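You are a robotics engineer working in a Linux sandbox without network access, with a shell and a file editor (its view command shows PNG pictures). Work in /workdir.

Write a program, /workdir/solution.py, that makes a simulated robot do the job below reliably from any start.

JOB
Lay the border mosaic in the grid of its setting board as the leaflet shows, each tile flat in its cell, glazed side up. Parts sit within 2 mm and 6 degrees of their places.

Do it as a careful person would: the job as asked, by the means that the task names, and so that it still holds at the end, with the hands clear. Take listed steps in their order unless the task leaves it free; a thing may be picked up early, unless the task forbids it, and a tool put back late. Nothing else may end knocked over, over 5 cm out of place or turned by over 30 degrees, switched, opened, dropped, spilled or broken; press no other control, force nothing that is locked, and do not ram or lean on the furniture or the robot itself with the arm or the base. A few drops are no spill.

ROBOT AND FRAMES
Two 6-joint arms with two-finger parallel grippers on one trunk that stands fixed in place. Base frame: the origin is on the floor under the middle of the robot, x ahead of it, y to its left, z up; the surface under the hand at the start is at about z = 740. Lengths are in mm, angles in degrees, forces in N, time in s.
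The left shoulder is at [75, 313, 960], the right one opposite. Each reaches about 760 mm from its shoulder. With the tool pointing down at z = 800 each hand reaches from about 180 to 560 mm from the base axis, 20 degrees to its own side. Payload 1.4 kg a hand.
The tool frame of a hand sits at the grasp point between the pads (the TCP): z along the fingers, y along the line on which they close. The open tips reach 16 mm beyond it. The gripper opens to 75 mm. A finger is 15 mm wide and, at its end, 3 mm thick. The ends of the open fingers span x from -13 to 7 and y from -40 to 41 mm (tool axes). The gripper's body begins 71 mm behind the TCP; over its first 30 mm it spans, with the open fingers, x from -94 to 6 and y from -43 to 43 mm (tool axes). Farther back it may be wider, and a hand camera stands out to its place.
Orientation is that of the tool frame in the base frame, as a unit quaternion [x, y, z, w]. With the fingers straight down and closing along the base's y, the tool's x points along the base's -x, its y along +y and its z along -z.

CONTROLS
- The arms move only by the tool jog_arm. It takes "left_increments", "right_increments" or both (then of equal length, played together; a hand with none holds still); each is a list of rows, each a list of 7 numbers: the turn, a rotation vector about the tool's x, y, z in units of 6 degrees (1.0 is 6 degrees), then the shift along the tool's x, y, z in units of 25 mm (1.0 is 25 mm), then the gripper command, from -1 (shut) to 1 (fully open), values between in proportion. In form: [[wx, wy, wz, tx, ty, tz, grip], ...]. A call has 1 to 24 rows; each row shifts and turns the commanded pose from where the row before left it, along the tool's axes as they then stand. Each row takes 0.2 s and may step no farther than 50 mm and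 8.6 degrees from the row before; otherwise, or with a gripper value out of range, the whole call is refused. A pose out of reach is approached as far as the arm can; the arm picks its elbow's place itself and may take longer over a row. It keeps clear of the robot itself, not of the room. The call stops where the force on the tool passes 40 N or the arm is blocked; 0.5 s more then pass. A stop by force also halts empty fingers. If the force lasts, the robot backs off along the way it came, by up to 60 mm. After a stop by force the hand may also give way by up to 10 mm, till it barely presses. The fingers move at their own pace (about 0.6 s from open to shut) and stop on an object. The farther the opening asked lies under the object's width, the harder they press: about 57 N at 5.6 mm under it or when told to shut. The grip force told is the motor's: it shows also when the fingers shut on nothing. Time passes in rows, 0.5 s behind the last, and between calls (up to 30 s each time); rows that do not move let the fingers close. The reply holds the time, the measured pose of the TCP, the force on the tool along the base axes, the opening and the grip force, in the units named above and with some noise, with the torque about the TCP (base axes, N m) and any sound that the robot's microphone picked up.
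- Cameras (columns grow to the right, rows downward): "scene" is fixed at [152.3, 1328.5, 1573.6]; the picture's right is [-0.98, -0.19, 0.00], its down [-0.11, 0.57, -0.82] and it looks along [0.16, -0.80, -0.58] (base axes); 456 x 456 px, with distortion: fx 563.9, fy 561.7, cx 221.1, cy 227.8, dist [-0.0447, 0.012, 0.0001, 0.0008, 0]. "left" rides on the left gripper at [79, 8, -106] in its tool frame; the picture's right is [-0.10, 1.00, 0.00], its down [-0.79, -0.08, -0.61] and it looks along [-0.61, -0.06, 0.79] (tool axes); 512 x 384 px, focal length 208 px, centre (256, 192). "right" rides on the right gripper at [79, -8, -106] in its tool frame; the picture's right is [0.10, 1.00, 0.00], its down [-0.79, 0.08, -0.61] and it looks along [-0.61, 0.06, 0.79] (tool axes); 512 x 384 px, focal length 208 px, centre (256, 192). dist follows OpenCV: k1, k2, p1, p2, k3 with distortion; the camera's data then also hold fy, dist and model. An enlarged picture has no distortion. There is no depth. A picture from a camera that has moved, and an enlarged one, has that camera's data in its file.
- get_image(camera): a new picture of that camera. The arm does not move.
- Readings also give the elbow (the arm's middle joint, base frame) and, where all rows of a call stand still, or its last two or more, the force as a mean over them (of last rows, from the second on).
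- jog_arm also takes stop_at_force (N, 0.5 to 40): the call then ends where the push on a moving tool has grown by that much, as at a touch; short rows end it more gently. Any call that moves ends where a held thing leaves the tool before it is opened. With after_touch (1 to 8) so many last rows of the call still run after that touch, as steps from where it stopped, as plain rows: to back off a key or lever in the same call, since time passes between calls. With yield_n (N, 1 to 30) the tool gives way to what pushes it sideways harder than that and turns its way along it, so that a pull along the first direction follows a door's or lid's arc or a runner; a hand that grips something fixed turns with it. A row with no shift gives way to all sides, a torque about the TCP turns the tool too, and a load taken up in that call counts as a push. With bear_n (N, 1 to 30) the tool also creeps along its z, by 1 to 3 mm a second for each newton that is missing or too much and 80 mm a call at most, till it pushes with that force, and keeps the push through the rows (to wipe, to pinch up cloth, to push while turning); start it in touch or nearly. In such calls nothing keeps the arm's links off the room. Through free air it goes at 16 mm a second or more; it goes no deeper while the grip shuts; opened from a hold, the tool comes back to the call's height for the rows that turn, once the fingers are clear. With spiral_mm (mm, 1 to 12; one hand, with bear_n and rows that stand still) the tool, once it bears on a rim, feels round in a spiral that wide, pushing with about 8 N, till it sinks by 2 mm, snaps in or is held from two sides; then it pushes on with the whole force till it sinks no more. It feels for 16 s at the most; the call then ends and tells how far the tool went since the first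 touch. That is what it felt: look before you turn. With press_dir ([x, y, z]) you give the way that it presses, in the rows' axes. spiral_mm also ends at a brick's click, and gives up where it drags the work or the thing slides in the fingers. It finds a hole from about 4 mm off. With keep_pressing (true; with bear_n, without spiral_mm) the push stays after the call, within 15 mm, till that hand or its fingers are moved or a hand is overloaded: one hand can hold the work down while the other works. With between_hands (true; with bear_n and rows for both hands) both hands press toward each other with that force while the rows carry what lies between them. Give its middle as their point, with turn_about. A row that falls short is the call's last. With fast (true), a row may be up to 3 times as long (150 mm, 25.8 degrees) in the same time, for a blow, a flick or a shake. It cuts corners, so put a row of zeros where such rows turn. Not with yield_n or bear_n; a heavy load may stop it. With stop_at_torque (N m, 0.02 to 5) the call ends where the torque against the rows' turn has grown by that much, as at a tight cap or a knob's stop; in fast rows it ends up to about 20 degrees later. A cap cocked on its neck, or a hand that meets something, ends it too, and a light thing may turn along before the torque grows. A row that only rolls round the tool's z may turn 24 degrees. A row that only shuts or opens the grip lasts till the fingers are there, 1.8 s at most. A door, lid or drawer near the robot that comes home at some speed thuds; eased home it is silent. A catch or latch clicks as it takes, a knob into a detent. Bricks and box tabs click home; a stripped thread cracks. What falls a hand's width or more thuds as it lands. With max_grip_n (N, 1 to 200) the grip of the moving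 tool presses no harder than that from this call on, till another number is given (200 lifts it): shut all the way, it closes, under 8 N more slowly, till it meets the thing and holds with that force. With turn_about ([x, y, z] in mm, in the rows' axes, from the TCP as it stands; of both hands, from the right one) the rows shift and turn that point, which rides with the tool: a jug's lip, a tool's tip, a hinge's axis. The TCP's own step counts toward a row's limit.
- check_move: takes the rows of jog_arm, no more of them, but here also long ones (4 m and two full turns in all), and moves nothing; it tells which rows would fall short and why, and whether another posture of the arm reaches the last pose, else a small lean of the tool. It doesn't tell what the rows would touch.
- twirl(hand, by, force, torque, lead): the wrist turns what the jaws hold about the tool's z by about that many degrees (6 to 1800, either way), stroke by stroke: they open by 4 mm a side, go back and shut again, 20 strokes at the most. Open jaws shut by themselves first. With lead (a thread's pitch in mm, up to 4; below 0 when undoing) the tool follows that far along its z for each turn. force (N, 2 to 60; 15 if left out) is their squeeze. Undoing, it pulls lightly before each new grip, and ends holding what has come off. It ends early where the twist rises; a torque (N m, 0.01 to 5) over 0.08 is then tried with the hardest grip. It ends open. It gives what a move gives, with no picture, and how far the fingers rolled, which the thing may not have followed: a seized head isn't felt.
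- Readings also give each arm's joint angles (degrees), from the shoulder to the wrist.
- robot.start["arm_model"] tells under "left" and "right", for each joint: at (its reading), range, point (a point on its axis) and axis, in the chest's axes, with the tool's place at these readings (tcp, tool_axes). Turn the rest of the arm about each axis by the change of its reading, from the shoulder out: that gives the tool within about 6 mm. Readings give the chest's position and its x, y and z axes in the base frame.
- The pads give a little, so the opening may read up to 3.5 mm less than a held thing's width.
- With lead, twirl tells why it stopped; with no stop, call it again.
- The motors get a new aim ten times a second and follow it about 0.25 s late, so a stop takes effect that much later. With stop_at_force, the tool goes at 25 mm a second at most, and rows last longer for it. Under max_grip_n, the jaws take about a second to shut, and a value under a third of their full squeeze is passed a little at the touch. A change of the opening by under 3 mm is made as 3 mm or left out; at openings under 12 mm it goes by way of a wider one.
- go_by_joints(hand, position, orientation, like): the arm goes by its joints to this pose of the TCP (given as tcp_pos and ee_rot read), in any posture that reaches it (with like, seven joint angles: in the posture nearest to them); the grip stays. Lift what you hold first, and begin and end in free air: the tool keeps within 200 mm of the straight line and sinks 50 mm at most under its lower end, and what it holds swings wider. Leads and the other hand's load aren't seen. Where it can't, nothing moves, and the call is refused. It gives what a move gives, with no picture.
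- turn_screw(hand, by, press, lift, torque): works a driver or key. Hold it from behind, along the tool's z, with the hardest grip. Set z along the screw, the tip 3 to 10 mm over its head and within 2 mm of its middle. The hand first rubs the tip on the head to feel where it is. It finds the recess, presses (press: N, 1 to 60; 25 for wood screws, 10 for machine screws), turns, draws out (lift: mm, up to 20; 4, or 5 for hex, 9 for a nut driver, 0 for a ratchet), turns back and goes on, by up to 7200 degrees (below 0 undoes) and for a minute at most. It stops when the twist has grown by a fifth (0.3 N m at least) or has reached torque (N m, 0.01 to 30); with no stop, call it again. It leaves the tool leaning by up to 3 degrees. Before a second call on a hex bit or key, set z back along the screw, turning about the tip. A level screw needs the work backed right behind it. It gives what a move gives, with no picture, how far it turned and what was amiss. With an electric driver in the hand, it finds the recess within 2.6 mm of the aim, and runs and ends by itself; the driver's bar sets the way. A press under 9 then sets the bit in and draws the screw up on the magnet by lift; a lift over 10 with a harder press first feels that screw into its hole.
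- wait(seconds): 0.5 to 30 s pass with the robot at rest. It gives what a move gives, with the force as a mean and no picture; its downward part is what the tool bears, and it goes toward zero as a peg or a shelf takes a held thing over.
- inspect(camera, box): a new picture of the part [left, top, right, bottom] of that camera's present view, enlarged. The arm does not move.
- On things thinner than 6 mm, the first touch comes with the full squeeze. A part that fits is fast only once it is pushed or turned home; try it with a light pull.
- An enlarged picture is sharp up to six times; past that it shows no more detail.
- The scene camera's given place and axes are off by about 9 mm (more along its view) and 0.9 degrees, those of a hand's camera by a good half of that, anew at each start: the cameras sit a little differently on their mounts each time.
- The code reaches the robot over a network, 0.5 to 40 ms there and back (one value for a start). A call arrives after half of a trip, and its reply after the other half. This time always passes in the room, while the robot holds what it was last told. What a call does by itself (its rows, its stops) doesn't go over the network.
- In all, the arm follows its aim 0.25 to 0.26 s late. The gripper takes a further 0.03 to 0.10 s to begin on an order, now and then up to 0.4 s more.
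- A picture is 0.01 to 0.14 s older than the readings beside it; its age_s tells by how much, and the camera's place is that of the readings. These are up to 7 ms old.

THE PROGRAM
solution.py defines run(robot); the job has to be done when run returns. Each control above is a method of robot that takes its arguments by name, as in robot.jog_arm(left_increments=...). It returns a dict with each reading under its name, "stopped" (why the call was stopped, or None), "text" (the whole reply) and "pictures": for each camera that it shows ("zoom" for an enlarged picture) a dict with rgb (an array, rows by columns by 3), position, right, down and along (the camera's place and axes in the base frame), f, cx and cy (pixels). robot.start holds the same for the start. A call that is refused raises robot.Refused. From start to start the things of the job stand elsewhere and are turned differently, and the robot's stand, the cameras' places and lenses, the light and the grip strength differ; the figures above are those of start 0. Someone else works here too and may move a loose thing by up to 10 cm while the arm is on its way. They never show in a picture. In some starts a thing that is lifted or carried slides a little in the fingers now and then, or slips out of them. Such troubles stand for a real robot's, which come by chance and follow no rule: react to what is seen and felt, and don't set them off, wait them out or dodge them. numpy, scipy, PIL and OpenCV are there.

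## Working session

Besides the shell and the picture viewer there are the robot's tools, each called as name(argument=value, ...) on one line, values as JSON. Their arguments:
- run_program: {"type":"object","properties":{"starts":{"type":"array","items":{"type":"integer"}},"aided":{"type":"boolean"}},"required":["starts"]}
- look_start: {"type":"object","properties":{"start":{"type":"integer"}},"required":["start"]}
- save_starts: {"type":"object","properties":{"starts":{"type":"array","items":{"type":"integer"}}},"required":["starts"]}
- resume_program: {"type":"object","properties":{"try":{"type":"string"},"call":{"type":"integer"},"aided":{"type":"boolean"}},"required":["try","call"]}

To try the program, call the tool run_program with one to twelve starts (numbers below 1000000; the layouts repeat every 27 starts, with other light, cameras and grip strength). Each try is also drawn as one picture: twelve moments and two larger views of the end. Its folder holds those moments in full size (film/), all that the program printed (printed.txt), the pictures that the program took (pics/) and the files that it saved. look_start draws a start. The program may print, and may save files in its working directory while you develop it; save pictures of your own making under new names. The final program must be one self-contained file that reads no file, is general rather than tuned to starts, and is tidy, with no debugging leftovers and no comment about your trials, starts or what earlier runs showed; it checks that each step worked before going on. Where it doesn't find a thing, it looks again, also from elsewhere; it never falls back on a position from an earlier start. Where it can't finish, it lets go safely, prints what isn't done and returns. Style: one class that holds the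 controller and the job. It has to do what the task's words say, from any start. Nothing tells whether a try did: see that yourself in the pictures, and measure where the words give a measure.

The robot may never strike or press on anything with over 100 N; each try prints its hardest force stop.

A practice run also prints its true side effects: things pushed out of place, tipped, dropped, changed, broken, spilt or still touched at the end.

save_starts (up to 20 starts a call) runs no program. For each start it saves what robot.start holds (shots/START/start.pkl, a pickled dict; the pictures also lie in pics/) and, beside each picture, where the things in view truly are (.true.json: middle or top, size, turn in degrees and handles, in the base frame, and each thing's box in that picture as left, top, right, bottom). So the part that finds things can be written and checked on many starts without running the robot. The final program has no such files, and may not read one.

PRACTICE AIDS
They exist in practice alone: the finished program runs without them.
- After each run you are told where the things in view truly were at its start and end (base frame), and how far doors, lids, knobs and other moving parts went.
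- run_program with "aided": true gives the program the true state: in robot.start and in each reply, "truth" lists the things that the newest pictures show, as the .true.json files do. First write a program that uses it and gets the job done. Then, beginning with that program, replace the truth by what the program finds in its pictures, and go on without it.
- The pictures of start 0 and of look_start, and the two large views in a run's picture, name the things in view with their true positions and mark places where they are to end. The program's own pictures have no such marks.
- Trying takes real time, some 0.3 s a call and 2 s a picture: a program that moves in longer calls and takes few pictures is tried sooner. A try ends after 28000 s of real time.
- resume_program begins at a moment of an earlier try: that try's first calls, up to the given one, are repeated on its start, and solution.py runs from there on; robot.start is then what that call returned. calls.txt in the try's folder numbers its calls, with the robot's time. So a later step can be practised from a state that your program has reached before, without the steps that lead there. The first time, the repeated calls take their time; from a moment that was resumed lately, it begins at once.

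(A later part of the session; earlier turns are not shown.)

```bash
cd /workdir && sed -n 420,800p src/d_ctrl.py
```

```text
                fit = fit_tile([view], shape, prior, spread, 25, self.known_tiles())
                tile = Record(kind=shape, pose=fit.pose, range=0)
                afloat = abs(fit.pose[2, 3] - self.resting(shape, fit.pose)[2, 3])
                tile.merit = (fit.score + 0.5 * match.score + 0.8 * min(match.colour, 0.45)
                              + stripe_merit(view, masks, shape, fit.pose)
                              - max(afloat - 6, 0) / 20 - max(0.6 - share_in_view(view, tile), 0))
                fits.append(tile)
                log("      hypo", shape.name, flip, float(match.score), float(match.colour), float(fit.score), float(afloat), float(tile.merit), to_vector(inv(level(prior, self.table_z)) @ fit.pose))  # debug
        return max(fits, key=lambda tile: tile.merit)

    def search(self, kind, point):
        """Finds a tile that has fallen or tumbled round a point; if it is nearly in a cell, it stays there."""
        ruled_out = []
        for x, y in ((0, 0), (75, 75), (-75, -75), (75, -75), (-75, 75)):
            spot = np.array([point[0] + x, point[1] + y, self.table_z])
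            near_board = outside(rectangle(*BOARD), self.board, spot) < 120
            arm = self.layer if near_board or norm(spot - self.layer.base) < 540 else self.nearest_hand(spot)
            if not self.look_from(arm, spot, heading(spot - arm.base), 140):
                continue
            view = self.snap(arm)
            for match in ruled_out:
                view.blocked |= cover(view, match.kind, match.pose, 2)
            masks = self.surfaces(view)
            match = max((self.match_stray(view, masks, shape, spot + [0, 0, rise], 120) for shape, rise
                         in product(kind.shapes, (0, 29) if near_board else (0,))), key=lambda match: match.score)
            note("search", view=view, kind=kind, spot=spot, shape=match.kind, pose=match.pose, **STATE(self))  # debug
            log("SEARCH", kind.name, spot, match.kind.name, to_vector(match.pose)[[0, 1, 2, 5]], float(match.score))  # debug
            top = apply(match.pose, [0, 0, match.kind.height])
            if match.score < 0.38 or not self.look_from(arm, top, heading(top - arm.base) + 0.4 * x, 35):
                continue
            view = self.snap(arm, apply(match.pose, prism(inset(match.kind.outline, -22), 0, 10)))
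            tile = self.identify(view, kind, match.pose[:3, 3])
            note("identify", view=view, kind=kind, near=match.pose[:3, 3], shape=tile.kind, pose=tile.pose, **STATE(self))  # debug
            log("FOUND", tile.kind.name, tile.pose[:3, 3], heading(tile.pose[:, 0]), float(slope(tile.pose)), float(tile.merit))  # debug
            if tile.merit > 1.05:
                return self.take_in(tile, view.eye[:3, 3])
            if match.score < 0.75:
                ruled_out.append(match)
        raise Trouble(f"a {kind.name} has gone missing")

    def take_in(self, tile, eye):
        """Files a stray that was seen from the point eye: at a cell, or as a loose tile."""
        place = inv(self.board) @ tile.pose
        for cell in self.cells:
            if cell.kind is tile.kind and cell.tile is None:
                if overhang(cell.kind, inv(nearest_turn(cell.kind, cell.pose, place)) @ place) < 6:
                    cell.tile = place
                    return
        if slope(tile.pose) < 4:
            tile.pose = level(tile.pose, tile.pose[2, 3])
        self.ground(tile, eye, 0, 0)
        self.tiles.append(tile)

    def ground(self, tile, eye, under, over):
        """Slides a tile that lies on the table along the ray from eye, till it is at most so far under or over it."""
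        height = apply(tile.pose, tile.kind.foot)[:, 2].min() - self.table_z
        if height < 8:
            ray = tile.pose[:3, 3] - eye
            tile.pose = shift(*ray * (np.clip(height, -under, over) - height) / ray[2]) @ tile.pose

    # -------------------------------------------------------------------------------- planning

    def nearest_hand(self, point):
        return min(self.hands, key=lambda arm: norm(point - arm.base))

    def clear_of_trunk(self, arm, tool):
        """Whether the arm can come to a pose without meeting the robot's body; near it, the robot is asked."""
        x, y, _ = apply(tool, arm.wrist)
        if x > 300 or abs(y) > 580:
            return True
        key = (arm.side, *tool.round(2).ravel())
        if key not in self.checked and (x > 185 or abs(y) > 460 or tool[2, 3] > 850):
            deeper = shift(-3, 0, -3) @ tool
            reply = self.robot.check_move(**rows_for(arm, steps_through(arm, self.route(arm, deeper), 150, 30)[:24]))
            self.checked[key] = "body" not in reply["text"]
        return self.checked.get(key, False)

    def reaches(self, arm, tool):
        """Whether the arm's joints let it work in this pose and come to it from above."""
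        return joint_room(arm, tool) > 5 and joint_room(arm, shift(z=self.carry_z - tip_of(tool)[2]) @ tool) > 2

    def can_look_from(self, arm, tool):
        return (joint_room(arm, tool) > 4 and self.clearance(apply(tool, OPEN_HAND), 5) > 5
                and self.clear_of_trunk(arm, tool))

    def posture_at(self, cell, tip, turns):
        """The most upright pose, turned in one of these ways, that has the fingertips at tip and a cell in sight."""
        def hidden(tool):
            return in_trunk(np.linspace(corners, apply(tool, arm.mount[:3, 3]), 20)).any(0).sum()

        arm, corners = self.layer, apply(self.board @ cell.pose, cell.kind.foot)
        options = [hand_pose(tip, heading(-true_tool(arm)[:, 0]) + angle, lean)
                   for lean, angle in product((0, 15, -15, 30, -30, -40), turns)]
        return next((tool for tool in sorted(options, key=hidden) if self.can_look_from(arm, tool)), None)

    def opening_for(self, place, grasp, tile):
        """How far the fingers have room to open round a tile, if at all; a stray's place is known more closely."""
        tool = place @ grasp.pose
        if self.clearance(apply(tool, grasp.opened), 4, tile) > 2:
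            return grasp.opening
        return grasp.width + 7 if not tile.range and self.clearance(apply(tool, grasp.loosened), 1.5, tile) > 0 else 0

    def can_pick(self, arm, place, grasp, tile):
        tool = place @ grasp.pose
        return self.reaches(arm, tool) and self.opening_for(place, grasp, tile) and self.clear_of_trunk(arm, tool)

    def ways_to_lay(self, kind):
        """For each grasp, the free cells in which the fingers have room to let go of the tile.

        The hand leans little more than it has to, save near the trunk.
        """
        ways = []
        for grasp, cell, angle in product(GRASPS[kind.name], self.cells, kind.turns):
            if cell.kind is kind and cell.tile is None:
                target = cell.pose @ turn("z", angle)
                tool = self.board @ target @ grasp.pose
                if self.reaches(self.layer, tool) and self.clearance(apply(tool, grasp.loosened), 1.5) > -6:
                    ways.append(Record(grasp=grasp, cell=cell, target=target, tool=tool, lean=abs(grasp.lean)))
        return [way for way in ways if way.lean <= 20 or (self.board @ way.target)[0, 3] < 200
                or way.lean <= min(other.lean for other in ways if other.cell is way.cell) + 10]

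    def best_way(self, place, tile, ways):
        """The best of these ways for a tile that lies at this place."""
        if tile.kind is tile.kind.upright and norm(place[:2, 3] - self.layer.base[:2]) < 620:
            for _, group in groupby(ways, key=lambda way: id(way.grasp)):
                group = list(group)
                if self.can_pick(self.layer, place, group[0].grasp, tile):
                    for way in group:
                        if self.clear_of_trunk(self.layer, way.tool):
                            return way
        return None

    def room(self, points, but):
        """How far points on the table are from its edges, from the board and from all loose tiles but one."""
        bare = cv2.morphologyEx(self.bare.astype(np.uint8), cv2.MORPH_CLOSE, np.ones((3, 3)))
        gap = np.minimum(cv2.distanceTransform(bare, cv2.DIST_L2, 5)[self.map_cells(points)] * MAP_STEP - 8,
                         outside(rectangle(*BOARD), self.board, points) - 8)
        for other in self.tiles:
            if other is not but:
                gap = np.minimum(gap, outside(other.kind.outline, other.pose, points))
        return gap

    def free_places(self, tile, arms, gap=15):
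        """Poses on the bare table with a gap round this tile; those that these arms reach easily come first."""
        steps = np.arange(0, MAP_SIZE * MAP_STEP, 10)
        spots = apply(self.map, at_height(np.array(list(product(steps, steps))), 0))
        distances = np.array([norm(spots[:, :2] - arm.base[:2], axis=1) for arm in arms])
        effort = norm(spots - tile.pose[:3, 3], axis=1) / 4 + np.maximum(abs(distances - 340) - 80, 0).sum(0)
        good = (self.room(spots, tile) > 15 + gap) & (abs(distances - 420) < 200).all(0)
        good &= (spots[:, 0] > 260) | (abs(spots[:, 1]) > 540)
        spots, places = spots[good][np.argsort(effort[good])], []
        while len(spots) and len(places) < 500:
            options = (shift(*spots[0]) @ turn("z", heading(tile.pose[:, 0]) + angle)
                       for angle in sorted(range(-150, 181, 30), key=abs))
            places += [place for place in options if self.room(apply(place, tile.kind.rim), tile).min() > gap]
            spots = spots[norm(spots - spots[0], axis=1) > 18]
        return places

    def plan_ferry(self, tile, ways):
        """An arm, a grasp and a place to put a tile down at, from where it can be laid or at least taken over."""
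        def serves(place, choice):
            if choice:
                return self.best_way(place, tile, choice)
            return any(self.can_pick(self.layer, place, grasp, tile) for grasp in grasps)

        grasps = GRASPS[tile.kind.name]
        picks = [(arm, grasp) for grasp, arm in product(grasps, self.hands)
                 if self.can_pick(arm, tile.pose, grasp, tile)]
        plain = [way for way in ways if way.grasp.cost < ways[0].grasp.cost + 1]
        wishes = [(15, plain), (15, ways), (8, ways)] + [(8, None)] * (not serves(tile.pose, None))
        for (gap, choice), arm in product(wishes, sorted(self.hands, key=lambda arm: arm is not self.layer)):
            holds = [grasp for hand, grasp in picks if hand is arm]
            for place in self.free_places(tile, [arm, self.layer], gap) if holds else ():
                grasp = next((grasp for grasp in holds if self.can_pick(arm, place, grasp, tile)), None)
                if grasp and all(serves(place @ turn("z", error), choice) for error in (-8, 8)):
                    return arm, grasp, place
        return None

    def plan_roll(self, tile):
        """An arm, a grasp and a pose in which to put down a tile that isn't upright, so that it tips over."""
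        grasps = sorted(GRASPS[tile.kind.name], key=lambda grasp: grasp.cost - 3 * grasp.height)
        places = [place for place in self.free_places(tile, [self.nearest_hand(tile.pose[:3, 3])])
                  if self.room(apply(place @ shift(y=-tile.kind.height), tile.kind.rim), tile).min() > 15]
        for grasp, arm, angle in product(grasps, self.hands, tile.kind.turns):
            tipped = tile.kind.tipped @ turn("z", angle)
            lowest = apply(tipped @ grasp.pose, grasp.loosened)[:, 2].min()
            if lowest > -3 and self.can_pick(arm, tile.pose, grasp, tile):
                for place in places:
                    tool = place @ tipped @ grasp.pose
                    if (self.reaches(arm, tool) and self.clearance(apply(tool, grasp.loosened), 8, tile) > -3
                            and self.clear_of_trunk(arm, tool)):
                        return arm, grasp, place @ tipped
        return None

    def plan_drag(self, tile):
        """An arm, a pose with its fingertips on a tile, and a stroke that draws it into reach and into the clear.

        Where the hand leans too far for its pads to touch the tile's top, the fingers hook over its edge.
        A leaning wrist sags as it bears down, so the hand is given room for that if there is any.
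        """
        def cost(stroke):
            gaps = self.room((rim + np.linspace(0.2, 1, 9)[:, None, None] * stroke).reshape(-1, 3), tile)
            gaps, rolling = gaps.reshape(9, -1).min(1), abs(stroke @ tile.pose[:3, 1]) * (tile.kind is PENCIL)
            return (max(abs(norm((top + stroke - arm.base)[:2]) - 370) - 90, 0) + 0.2 * (norm(stroke) + rolling)
                    + 2 * np.maximum(3 - gaps, 0).sum() + 2 * max(20 - gaps[-1], 0))

        face = tile.pose @ shift(z=tile.kind.height)
        top, rim, points = face[:3, 3], apply(face, tile.kind.rim), gripper_points(0)
        arm = self.nearest_hand(top)
        spots = apply(face, at_height(0.6 * round_about(inset(tile.kind.outline, 4), 2), 0))
        touches = list(product([top, *spots[np.argsort(norm(spots - arm.base, axis=1))]], (0, 20, -20, 35, -35)))
        strokes = sorted((apply(turn("z", angle), [length, 0, 0]) for angle, length
                          in product(range(0, 360, 15), (40, 75, 110, 150))), key=cost)
        for (sag, margin), stroke in product(((10, 20), (0, 3)), strokes[:20]):
            hooks = list(product([rim[(unit(top - rim) @ stroke).argmax()]], (45, -45, 50, 55, 60, 65)))
            path = [shift(*share * stroke) for share in np.linspace(0, 1, 5)]
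            for (spot, lean), facing, roll in product(touches + hooks, (1, 0.5, 0), (90, -90)):
                tool, sagged = (hand_pose(spot, facing * heading(top - arm.base), angle) @ turn("z", roll)
                                for angle in (lean, lean + sag * np.sign(lean)))
                if (all(self.reaches(arm, step @ tool) and self.clearance(apply(step @ tool, points), 3, tile) > 2
                        and self.clearance(apply(step @ sagged, HAND), margin, tile) > 2 for step in path)
                        and all(self.clear_of_trunk(arm, step @ tool) for step in path[::2])):
                    log("   sag", sag)  # debug
                    return arm, tool, stroke
        raise Trouble(f"a {tile.kind.name} is out of reach")

    # -------------------------------------------------------------------------------- handling

    def approach(self, arm, tile, hover):
        """Brings the tool to a pose that is given in a loose tile's frame, and finds the tile's exact place."""
        self.turn_to(arm)
        for _ in range(3):
            self.travel(arm, tile.pose @ hover)
            if not tile.range:
                return
            view = self.close_up(arm, tile.kind, tile.pose, 18)
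            match = self.match_near(view, self.surfaces(view), tile.kind, tile.pose[:3, 3], 18, tile)
            log("   match", match.pose[:2, 3] - tile.pose[:2, 3], float(match.score), float(match.colour))  # debug
            note("match", view=view, kind=tile.kind, pose=match.pose)  # debug
            if match.score < 0.5:
                self.lose(tile)
                raise Trouble(f"the {tile.kind.name} isn't where it was")
            tile.pose = nearest_turn(match.kind, match.pose, tile.pose)
            if norm(tip_of(tile.pose @ hover)[:2] - tip_of(true_tool(arm))[:2]) < 7:
                return

    def locate(self, arm, tile):
        """Measures a loose tile's pose from close by, and tells whether its edges showed well enough for that."""
        view, flat = self.close_up(arm, tile.kind, tile.pose, 6), slope(tile.pose) < 1
        spread = errors_in_view(view, tile.pose, 1.2 if tile.range else 2, 2.5, 0.3 if flat else 2)
        fit = fit_tile([view], tile.kind, tile.pose, spread, 20)
        note("locate", view=view, kind=tile.kind, prior=tile.pose, fit=fit.pose, table=self.table_z)  # debug
        log("   locate", to_vector(inv(tile.pose) @ fit.pose), fit.score)  # debug
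        if fit.score > 0.25:
            tile.pose = level(fit.pose, fit.pose[2, 3]) if flat else fit.pose
            self.ground(tile, view.eye[:3, 3], 4, 1.5)
        return fit.score > 0.25

    def pick(self, arm, tile, grasp):
        """Takes a loose tile by its sides."""
        above = shift(z=tile.kind.height + 9 - grasp.height) @ grasp.pose
        self.failed_picks.append(tile.pose[:3, 3])
        arm.opening = opening = self.opening_for(tile.pose, grasp, tile)
        self.approach(arm, tile, above)
        if not self.locate(arm, tile):
            self.lose(tile)
            raise Trouble(f"the {tile.kind.name} doesn't lie as it should")
        goal = tile.pose @ grasp.pose
        if joint_room(arm, goal) < 2:
            tile.pose, tile.range = shift(z=max(self.table_z - tile.pose[2, 3], 0)) @ tile.pose, 0
            self.failed_picks.pop()
            raise Trouble(f"the {tile.kind.name} needs another grasp")
        if opening < grasp.opening:
            self.settle(arm, tile.pose @ shift(z=-5) @ above)
        else:
            self.move(arm, tile.pose @ above, stride=8)
        self.move(arm, goal, stride=8)
        if tile.kind.stripe is not None and tip_of(goal)[2] < self.table_z + 17:
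            self.touch_down(arm)
            felt = apply(true_tool(arm), finger_corners(opening, 1)[0])[:, 2].min() - tile.pose[2, 3]
            log("   felt", float(felt))  # debug
            goal = shift(z=np.clip(felt + 0.5, -6, 6)) @ goal
            self.move(arm, shift(z=3) @ goal, stride=8)
        self.settle(arm, goal)
        if norm(tip_of(goal) - tip_of(true_tool(arm))) < 2.5:
            self.set_opening(arm, 0, max_grip_n=GRIP_FORCE)
        log("   gripped", arm.width, "of", float(grasp.width), to_vector(inv(goal) @ true_tool(arm)))  # debug
        if not -2.2 < arm.width - grasp.width < 0.4:
            self.lose(tile)
            self.let_go(arm, opening)
            raise Trouble(f"the {tile.kind.name} wasn't gripped by its sides")
        self.failed_picks.pop()
        self.forget(tile)
        held = shift(*apply(inv(true_tool(arm)), goal[:3, 3]) * [1, 0, 1]) @ inv(grasp.pose)
        arm.load = Record(kind=tile.kind, grasp=grasp, origin=tile.pose, gripped=held, pose=held)

    def lift(self, arm):
        """Raises the fingers off what they touched, in as many steps as the soft joints take to follow."""
        clear = tip_of(true_tool(arm))[2] + 14
        for _ in range(4):
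            if tip_of(true_tool(arm))[2] < clear:
                self.move(arm, shift(z=20) @ true_tool(arm), stride=10)

    def let_go(self, arm, opening, back=0):
        arm.load = None
        self.set_opening(arm, opening)
        if back:
            self.move(arm, shift(*-back * true_tool(arm)[:2, 2]) @ true_tool(arm), stride=10)
        self.lift(arm)

    def bear_down(self, arm, steps):
        self.jog(arm, steps, bear_n=RUB_FORCE, press_dir=(-true_tool(arm)[2, :3]).tolist(), keep_pressing=True)

    def touch_down(self, arm):
        """Lowers the tool till it rests on something."""
        for _ in range(4):
            before = arm.read[2, 3]
            self.bear_down(arm, [np.eye(4)] * 8)
            log("   touch", tip_of(true_tool(arm)), SPY.last[arm.side + "_contact_force"])  # debug
            if before - arm.read[2, 3] < 0.5:
                return

    def put_down(self, arm, place):
        """Sets the held tile down; one that is tilted falls flat as the fingers draw back from under it."""
        load, tilted = arm.load, bool(slope(place) > 1)
        self.travel(arm, shift(z=18) @ place @ load.grasp.pose)
        self.move(arm, shift(z=9) @ place @ load.grasp.pose, stride=5)
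        self.touch_down(arm)
        tile = Record(kind=load.kind, pose=place, range=np.inf)
        if tilted or load.kind is not load.kind.upright or place[2, 3] > self.table_z + 10:
            self.lose(tile)
        else:
            self.tiles.append(tile)
        self.let_go(arm, min(load.grasp.width + (6 if tilted else 10), FULL_OPENING), 30 * tilted)

    def rub(self, arm, stroke, stride):
        """Sets the shut fingertips down on what lies just under them and draws it along."""
        self.touch_down(arm)
        goal = tip_of(true_tool(arm)) + stroke
        for _ in range(5):
            left = (goal - tip_of(true_tool(arm))) * [1, 1, 0]
            if left @ unit(stroke) < 0.5 * stride:
                break
            steps = steps_through(arm, [shift(*left + 2 * unit(left)) @ true_tool(arm)], stride, 8)
            self.bear_down(arm, [np.eye(4)] * 2 + steps)
            log("   rub to", tip_of(true_tool(arm)), SPY.last[arm.side + "_contact_force"])  # debug
        self.lift(arm)

    def drag(self, tile):
        """Draws a tile that can't be gripped over the table."""
        self.failed_picks.append(tile.pose[:3, 3])
        arm, tool, stroke = self.plan_drag(tile)
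        log("DRAG", arm.side, 180 - slope(tool), stroke)  # debug
        touch = inv(tile.pose) @ tool
        arm.opening = 40
        self.approach(arm, tile, shift(z=30) @ touch)
        self.locate(arm, tile)
        self.set_opening(arm, 0)
        self.move(arm, shift(z=6) @ tile.pose @ touch, stride=10)
        tile.pose = shift(*stroke) @ tile.pose
        if tile.range:
            tile.range = np.inf
        else:
            self.lose(tile)
        self.rub(arm, stroke, 6)
        self.move(arm, self.raised(arm, true_tool(arm)))

    # -------------------------------------------------------------------------------- laying

    def neighbours(self, cell):
        return [(other.kind, other.tile) for other in self.cells if other.tile is not None and other is not cell]

    def register(self, cell, tile):
        """A view round a cell, with the board's pose as it shows there; tile is its tile's pose in the room."""
        def visible(points, directions, tiles):
            clear = sample(view.blocked, project(view, apply(seen, points))) == 0
            for (kind, place), side in product(tiles + [(cell.kind, inv(self.board) @ tile)], (-0.8, 0.8)):
                clear &= ~hidden_by(kind, place, inv(seen)[:3, 3], points + side * np.cross(directions, [0, 0, 1]))
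            return clear

        arm, laid = self.layer, self.neighbours(cell)
```

```bash
cd /workdir && sed -n 800,1140p src/d_ctrl.py
```

```text
        arm, laid = self.layer, self.neighbours(cell)
        round_fingers = level(true_tool(arm), self.board[2, 3]) @ shift(25)
        view = self.snap(arm, apply(round_fingers, at_height(rectangle(130, 130), 0)))
        seen = inv(view.eye) @ self.board
        rings = [apply(place, kind.rings[3]) for kind, place in laid if kind.colour != "black"]
        rims = np.array(short_pieces([edge for ring in rings for edge in zip(ring, np.roll(ring, -1, 0))])[:2])
        rims = rims[:, visible(*rims, [(kind, place) for kind, place in laid if kind is PENCIL])]
        ribs = visible(RIB_POINTS + [0, 0, 1], RIB_DIRECTIONS, laid)
        fits = []
        for x, y in product((0, -4, 4), repeat=2):
            fits.append(fit_board(view, seen @ shift(x, y), [2, 2, 1.5, 0.35, 0.35, 0.5], (4, 3, 2, 1, 1), ribs,
                                  cell.pose[:3, 3], rims))
            if fits[-1] and fits[-1].share > 0.6:
                break
        fit = max(filter(None, fits), key=lambda fit: fit.matched, default=None)
        note("register", view=view, kind=cell.kind, tile=tile, board=self.board, ribs=fit and fit.pose, cell=cell.pose, visible=ribs, laid=[(k.name, t) for k, t in laid])  # debug
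        if not fit or fit.matched < 15 or fit.share < 0.25:
            raise Trouble("the ribs of the grid weren't seen")
        log("   ribs", fit.matched, float(fit.share), len(fits), to_vector(inv(seen @ cell.pose) @ fit.pose @ cell.pose))  # debug
        view.board = view.eye @ fit.pose
        return view

    def measure_load(self, arm, neighbours=()):
        """How the tile sits in the fingers, and whether it has slid; the pads leave it free to slide and to pitch."""
        def fit_within(prior, slide):
            spread = likely_errors(prior, np.eye(4), [slide, 0.4, slide, 1.0, 2 * slide, 0.8])
            return fit_tile([view], load.kind, prior, spread, 12, neighbours)

        load = arm.load
        view = self.close_up(arm, load.kind, true_tool(arm) @ load.pose, 6)
        view.eye = true_mount(arm)
        fit = fit_within(load.gripped, 0.8)
        for slide in (2, 5):
            wider = fit_within(fit.pose if fit.slid else load.pose, slide) if fit.score < 0.55 else fit
            if wider.score > fit.score + 0.06:
                fit, wider.slid = wider, True
        note("load", view=view, kind=load.kind, prior=load.pose, spread=None, fit=fit.pose, score=fit.score)  # debug
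        log("   load", to_vector(fit.pose @ inv(load.pose) @ shift(*load.pose[:3, 3]))[:3] - load.pose[:3, 3], to_vector(fit.pose @ inv(load.pose))[3:], fit.score, "SLID" * fit.slid)  # debug
        return fit

    def misalignment(self, way, board, height=None):
        """How far the held tile is beside its cell, and how far under the height from which it is let go."""
        arm, kind = self.layer, way.cell.kind
        tile = inv(board @ way.target) @ true_tool(arm) @ arm.load.pose
        centred = self.board @ way.target @ shift(z=tile[2, 3]) @ inv(level(tile, tile[2, 3])) @ tile
        fingers = self.clearance(apply(centred @ inv(arm.load.pose), way.grasp.loosened), 1.2, way.cell)
        lowest = apply(tile, kind.rings[0])[:, 2].min()
        rise = max(RIB_HEIGHT + 1.3 - lowest, 1.3 - fingers) if height is None else height - lowest
        return Record(tile=tile, aside=overhang(kind, tile), rise=rise)

    def line_up(self, way, board, tolerance, tries, height=None):
        """Nudges the held tile until it is level over its cell, and as low as ribs and neighbours allow."""
        arm = self.layer
        for attempt in range(tries):
            off = self.misalignment(way, board, height)
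            if off.aside < tolerance and -1.5 < off.rise < 0.6 and slope(off.tile) * way.cell.kind.radius < 60:
                break
            tool, gain = true_tool(arm), 1.0 if abs(off.rise) > 2 else 0.65
            goal = board @ way.target @ shift(z=off.tile[2, 3] + off.rise) @ inv(arm.load.pose)
            self.move(arm, tool @ from_vector(gain * to_vector(inv(tool) @ goal)), stride=5)
        log("      line up", attempt, to_vector(off.tile), float(off.aside), float(off.rise))  # debug

    def lower(self, way, recheck):
        """Brings the held tile into line just over its cell; on a recheck it must not have slid on the way."""
        arm, load, cell = self.layer, self.layer.load, way.cell
        board = self.register(cell, true_tool(arm) @ load.pose).board
        self.line_up(way, board, 0.9, 3, 16)
        for attempt in range(10):
            self.line_up(way, board, 0.4, 6)
            board = self.register(cell, true_tool(arm) @ load.pose).board
            if recheck and (self.ready(way, board, attempt) or attempt % 3 == 2):
                laid = [(kind, inv(true_tool(arm)) @ board @ place) for kind, place in self.neighbours(cell)]
                fit = self.measure_load(arm, laid)
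                load.pose = fit.pose if fit.score > 0.35 else load.pose
                if fit.slid or fit.score < 0.35:
                    return False
            if self.ready(way, board, attempt):
                log("   RELEASE", attempt, to_vector(self.misalignment(way, board).tile))  # debug
                return True
        return False

    def lay(self, tile, way):
        """Takes a tile to its cell and lets it go just over the ribs."""
        arm, cell = self.layer, way.cell
        self.pick(arm, tile, way.grasp)
        for recheck in (True, True, False):
            self.travel(arm, self.board @ way.target @ shift(z=20) @ inv(arm.load.pose))
            fit = self.measure_load(arm)
            if fit.score < 0.35 or slope(way.grasp.pose @ fit.pose) > 12:
                raise Trouble(f"the {cell.kind.name} sits askew in the fingers")
            arm.load.pose, arm.load.gripped = fit.pose, fit.pose if fit.slid else arm.load.gripped
            if self.lower(way, recheck):
                cell.tile = way.target
                return self.let_go(arm, way.grasp.width + 6)
        raise Trouble(f"the {cell.kind.name} couldn't be lined up with its cell")

    def ready(self, way, board, attempt):
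        off = self.misalignment(way, board)
        return off.aside < 0.6 + 0.05 * attempt and -2 < off.rise < 1

    def register_on_tiles(self, cell, view):
        """The board's pose in a registered view, refined on the flat tiles that are down in their cells."""
        tiles, others = [], []
        for other in self.cells:
            if other.tile is not None:
                group = tiles if other.seated and other.kind is not PENCIL else others
                group.append((other.kind, view.board @ other.tile))
        middle = cell.pose @ shift(z=10)
        return fit_mosaic(view, view.board @ middle, tiles, others, view.board[2, 3] + RIB_HEIGHT) @ inv(middle)

    def view_cell(self, cell):
        """Enlarged pictures of a cell from two sides, with the camera's poses put right by the board."""
        arm, views = self.layer, []
        point = apply(self.board @ cell.pose, [0, 0, 28])
        for turns in ((0, 45, -45, 90, -90, 180), (90, -90, 70, -70, 110, -110, 50, -50, 30, -30)):
            goal = self.posture_at(cell, point, turns)
            if goal is not None and self.go_to(arm, goal):
                around = self.register(cell, self.board @ cell.tile)
                walled_in = cell.seated and cell.kind is not PENCIL
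                cell.board = self.register_on_tiles(cell, around) if walled_in else around.board
                view = self.close_up(arm, cell.kind, cell.board @ cell.tile, 9)
                view.eye, around.eye = (self.board @ inv(cell.board) @ eye for eye in (view.eye, around.eye))
                view.masks, view.around = self.surfaces(view), around
                views.append(view)
        if not views:
            raise Trouble(f"the cell of a {cell.kind.name} can't be seen")
        return views

    def fit_at_cell(self, views, cell, shape, prior, spread):
        """Fits a tile near a cell, in the board's frame; its merit is less where it can't be or has another colour."""
        crest = self.board[2, 3] + RIB_HEIGHT
        fit = fit_tile(views, shape, self.board @ prior, np.diag(spread), 20, self.known_tiles(cell), crest)
        foot = apply(fit.pose, at_height(round_about(inset(shape.outline, 3), 4), 0))
        buried = max((self.floor(foot, 0, cell) - foot[:, 2]).max(), crest - apply(fit.pose, shape.foot)[:, 2].min())
        colour = max(colour_share(view, view.masks, shape, fit.pose) for view in views)
        merit = (fit.score + max(stripe_merit(view, view.masks, shape, fit.pose) for view in views)
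                 - max(buried - RIB_HEIGHT - 2.2, 0) / 8 - max(0.25 - colour, 0))
        return Record(kind=shape, pose=inv(self.board) @ fit.pose, merit=merit)

    def examine(self, cell, views):
        """Measures how the tile at a cell lies, and whether it is down in its cell.

        One that was down and hasn't been handled since stays so unless the pictures clearly say otherwise.
        """
        def best_of(guesses):
            return max((self.fit_at_cell(views, cell, *guess) for guess in guesses), key=lambda fit: fit.merit)

        kind, target = cell.kind, nearest_turn(cell.kind, cell.pose, cell.tile)
        home = self.fit_at_cell(views, cell, kind, target @ shift(z=-SETTLING / 2), TIGHT)
        fit = best_of([(kind, target @ shift(z=1.5), LOOSE), (kind, cell.tile, WIDE_OPEN)]
                      + [(kind, target @ perch, LOOSE) for perch in perches(kind)]
                      + [(kind.shapes[1], target @ turn("z", angle), LOOSE) for angle in (0, 180) if kind is PENCIL])
        log("   home", float(home.merit), "other", float(fit.merit), apply(inv(target) @ fit.pose, fit.kind.foot)[:, 2], float(overhang(kind, inv(target) @ fit.pose)))  # debug
        fit = home if home.merit + 0.06 * cell.seated > fit.merit else fit
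        if fit.merit < 0.42 and not cell.seated:
            moves = product(range(-10, 11, 5), range(-10, 11, 5), (3, 9))
            fit = best_of([(fit.kind, fit.pose, WIDE_OPEN)] + [(kind, cell.tile @ shift(*m), WIDE_OPEN) for m in moves])
        note("examine", views=views, kind=kind, prior=cell.tile, fit=fit.pose, shape=fit.kind, cell=cell.pose, laid=[(k.name, t) for k, t in self.neighbours(cell)], board=self.board, colour=self.layer.table_colour)  # debug
        log("AGAIN" if cell.seated else "LAID", fit.kind.name, to_vector(inv(target) @ fit.pose), apply(fit.pose, fit.kind.foot)[:, 2], float(fit.merit))  # debug
        least, play = (0.25, 2.2) if cell.seated else (0.36, 1.6 if cell.rubs else 0.6)
        cell.tile, cell.seated = None, False
        if fit.merit < least:
            self.lost.append((kind, apply(self.board, cell.pose[:3, 3])))
            raise Trouble(f"the {kind.name} isn't at its cell")
        if fit.kind is not kind:
            self.tiles.append(Record(kind=fit.kind, pose=cell.board @ fit.pose, range=0))
            raise Trouble(f"the {kind.name} has fallen on its side")
        off = inv(target) @ fit.pose
        highest = apply(off, kind.foot)[:, 2].max()
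        cell.seated = highest < play and overhang(kind, off) < (3.5 if highest < 0.3 else 2.2)
        cell.tile = target @ shift(*0.8 * np.clip(off[:2, 3], -0.5, 0.5), -SETTLING) if cell.seated else fit.pose

    def looks_perched(self, cell, views):
        """Whether a tile that was down in its cell now seems rather to lie on a rib."""
        def fit(prior, spread):
            return fit_tile(views, cell.kind, self.board @ prior, np.diag(spread), 0, self.known_tiles(cell), crest)

        crest, down = self.board[2, 3] + RIB_HEIGHT, cell.tile @ shift(z=SETTLING)
        rivals = [fit(down @ perch, LOOSE) for perch in perches(cell.kind)]
        scores = [rival.score for rival in rivals if apply(rival.pose, cell.kind.foot)[:, 2].max() > crest - 2.4]
        return max(scores, default=0) > fit(cell.tile, TIGHT).score + 0.08

    def check_neighbours(self, cell, views):
        """The tiles beside one that has been handled are in doubt again if they seem to have been shoved."""
        for other in self.cells:
            if other.done and other is not cell and other.kind is not PENCIL:
                if outside(cell.kind.outline, cell.pose, apply(other.tile, other.kind.rim)).min() < 6:
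                    other.done = not self.looks_perched(other, [view.around for view in views])
                    if not other.done: log("DOUBT", other.kind.name, other.tile[:2, 3])  # debug

    def seat(self, cell):
        """Rubs a tile that has come to rest on a rib towards its cell."""
        arm, foot = self.layer, cell.kind.foot
        errors = (apply(nearest_turn(cell.kind, cell.pose, cell.tile), foot) - apply(cell.tile, foot)) * [1, 1, 0]
        weights = norm(errors, axis=1) ** 4
        spot, error = 0.6 * weights @ foot / weights.sum(), weights @ errors / weights.sum()
        point = apply(cell.board @ cell.tile, spot + [0, 0, cell.kind.height])
        goal = self.posture_at(cell, point + [0, 0, 20], (0, 45, -45, 90, -90, 180))
        if goal is None:
            raise Trouble(f"the {cell.kind.name} can't be reached at its cell")
        arm.opening = 0
        self.travel(arm, shift(z=-16) @ goal)
        log("   SEAT", spot, error)  # debug
        self.rub(arm, cell.board[:3, :3] @ unit(error) * min(norm(error) + 1, 12), 1.0)

    # -------------------------------------------------------------------------------- the whole

    def loose(self, kind):
        return [tile for tile in self.tiles if tile.kind.upright is kind]

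    def lacks(self, kind):
        return len(self.loose(kind)) < sum(cell.kind is kind and cell.tile is None for cell in self.cells)

    def failures(self, tile):
        return sum(norm(tile.pose[:3, 3] - place) < 20 for place in self.failed_picks)

    def choose_tile(self, kind, ways):
        """The loose tile of this kind that is easiest to lay, as a fresh look shows it; strays come first."""
        def effort(tile):
            way = self.best_way(tile.pose, tile, ways)
            distance = norm(tile.pose[:3, 3] - self.nearest_hand(tile.pose[:3, 3]).base)
            return (way.grasp.cost if way else 30) + distance / 200 + 10 * self.failures(tile) - 60 * (not tile.range)

        if not self.loose(kind):
            self.survey(lambda: self.loose(kind))
        if not self.loose(kind):
            self.lost += [(kind, apply(self.board, [x, 0, 0])) for x in (-80, 80)]
            raise Trouble(f"no {kind.name} was found")
        tile = min(self.loose(kind), key=effort)
        way, point = self.best_way(tile.pose, tile, ways), tile.pose[:3, 3]
        arm = self.layer if way else self.nearest_hand(point)
        yaw = heading(-(tile.pose @ way.grasp.pose)[:, 0] if way else point - arm.base)
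        if not tile.range or not self.look_from(arm, point, yaw, 120):
            return tile
        self.observe(self.snap(arm))
        near = [other for other in self.loose(kind) if norm(other.pose[:3, 3] - point) < 130]
        if not near:
            self.lose(tile)
            raise Trouble(f"the {kind.name} isn't where it was")
        return min(near, key=lambda other: norm(other.pose[:3, 3] - point))

    def fetch(self, kind):
        """Lays a tile of this kind, or else brings one nearer to where it can be laid from."""
        ways = self.ways_to_lay(kind)
        if not ways:
            raise Trouble(f"no free cell for a {kind.name} can be reached")
        tile = self.choose_tile(kind, ways)
        if self.failures(tile) % 3 == 2:
            return self.drag(tile)
        way = self.best_way(tile.pose, tile, ways)
        log("TILE", tile.kind.name, to_vector(tile.pose)[[0, 1, 2, 5]], way and (way.grasp.height, way.grasp.lean, round(way.grasp.width)))  # debug
        if way:
            return self.lay(tile, way)
        plan = self.plan_ferry(tile, ways) if tile.kind is kind else self.plan_roll(tile)
        if not plan:
            return self.drag(tile)
        arm, grasp, place = plan
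        log("FERRY", arm.side, grasp.lean, grasp.height, grasp.width, to_vector(place))  # debug
        self.pick(arm, tile, grasp)
        self.put_down(arm, place)

    def finish_cell(self, cell):
        """Sees whether a tile is down in its cell; if not, it is rubbed in or, failing that, laid anew."""
        self.turn_to(self.layer)
        views, handled = self.view_cell(cell), not cell.seated
        self.examine(cell, views)
        if handled:
            self.check_neighbours(cell, views)
        cell.done, cell.rubs = cell.seated, 0 if cell.seated else cell.rubs + 1
        if cell.rubs % 4:
            self.seat(cell)
        elif not cell.done:
            self.tiles.append(Record(kind=cell.kind, pose=cell.board @ cell.tile, range=0))
            cell.tile = None

    def advance(self, kind):
        """Does the next thing that brings the cells of this kind nearer to being done."""
        self.checked = {}
        self.put_back()
        trails = [i for i, (sought, _) in enumerate(self.lost) if self.lacks(sought)]
        doubtful = [cell for cell in self.cells if cell.tile is not None and not cell.done]
        if trails:
            self.search(*self.lost.pop(trails[-1]))
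        elif doubtful:
            self.finish_cell(min(doubtful, key=lambda cell: cell.seated))
        else:
            self.fetch(kind)

    def put_back(self):
        for arm in self.arms:
            if arm.load:
                self.put_down(arm, arm.load.origin)

    def prepare(self):
        self.find_board()
        away = heading(self.board[:, 1] * np.sign(self.board[:2, 1] @ (self.board[:2, 3] - self.layer.base[:2])))
        self.map = shift(*self.board[:2, 3], self.table_z) @ turn("z", away) @ shift(*[-MAP_SIZE * MAP_STEP / 2] * 2)
        self.learn_arm(self.layer, 8)
        if not self.hands:
            raise Trouble(f"the {self.layer.side} hand's camera couldn't be calibrated")
        self.learn_arm(next(arm for arm in self.arms if arm is not self.layer), 4)
        log("calibrated", self.arms[0].errors, self.arms[1].errors, to_vector(self.board))  # debug
        for _ in range(2):
            self.survey(lambda: not any(self.lacks(kind) for kind in KINDS))
        log("survey", [len(self.loose(kind)) for kind in KINDS])  # debug
        note("map", bare=self.bare.copy(), relief=self.relief.copy(), map=self.map, board=self.board, tiles=[(t.kind.name, t.pose) for t in self.tiles], errors=[a.errors for a in self.arms])  # debug

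    def lay_all(self):
        """Works through the leaflet's steps in their order, until every tile is seen to be down in its cell."""
        rounds = Counter()
        while not all(cell.done for cell in self.cells):
            kind = next(cell.kind for cell in self.cells if not cell.done)
            rounds[kind.name] += 1
            if rounds[kind.name] > ROUNDS_FOR_A_STEP:
                raise Trouble(f"not every {kind.name} could be laid")
            try:
                self.advance(kind)
            except (Trouble, self.robot.Refused) as trouble:
                print(f"Trying again, as {trouble}.")

    def look_over(self):
        """Examines every cell of the finished mosaic once more, and mends what has been shoved since."""
        for cell in self.cells:
            cell.done = False
        self.lay_all()

    def run(self):
        try:
            self.prepare()
            self.lay_all()
            self.look_over()
            print("The mosaic is laid: every tile was seen to be down in its cell.")
        except (Trouble, self.robot.Refused) as trouble:
            missing = [cell.kind.name for cell in self.cells if not cell.seated]
            print(f"Not done, as {trouble}. Still to be laid: {', '.join(missing)}.")
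        for arm in self.arms * 2:
            with suppress(Trouble, self.robot.Refused):
                self.put_back()
                self.park(arm)
```

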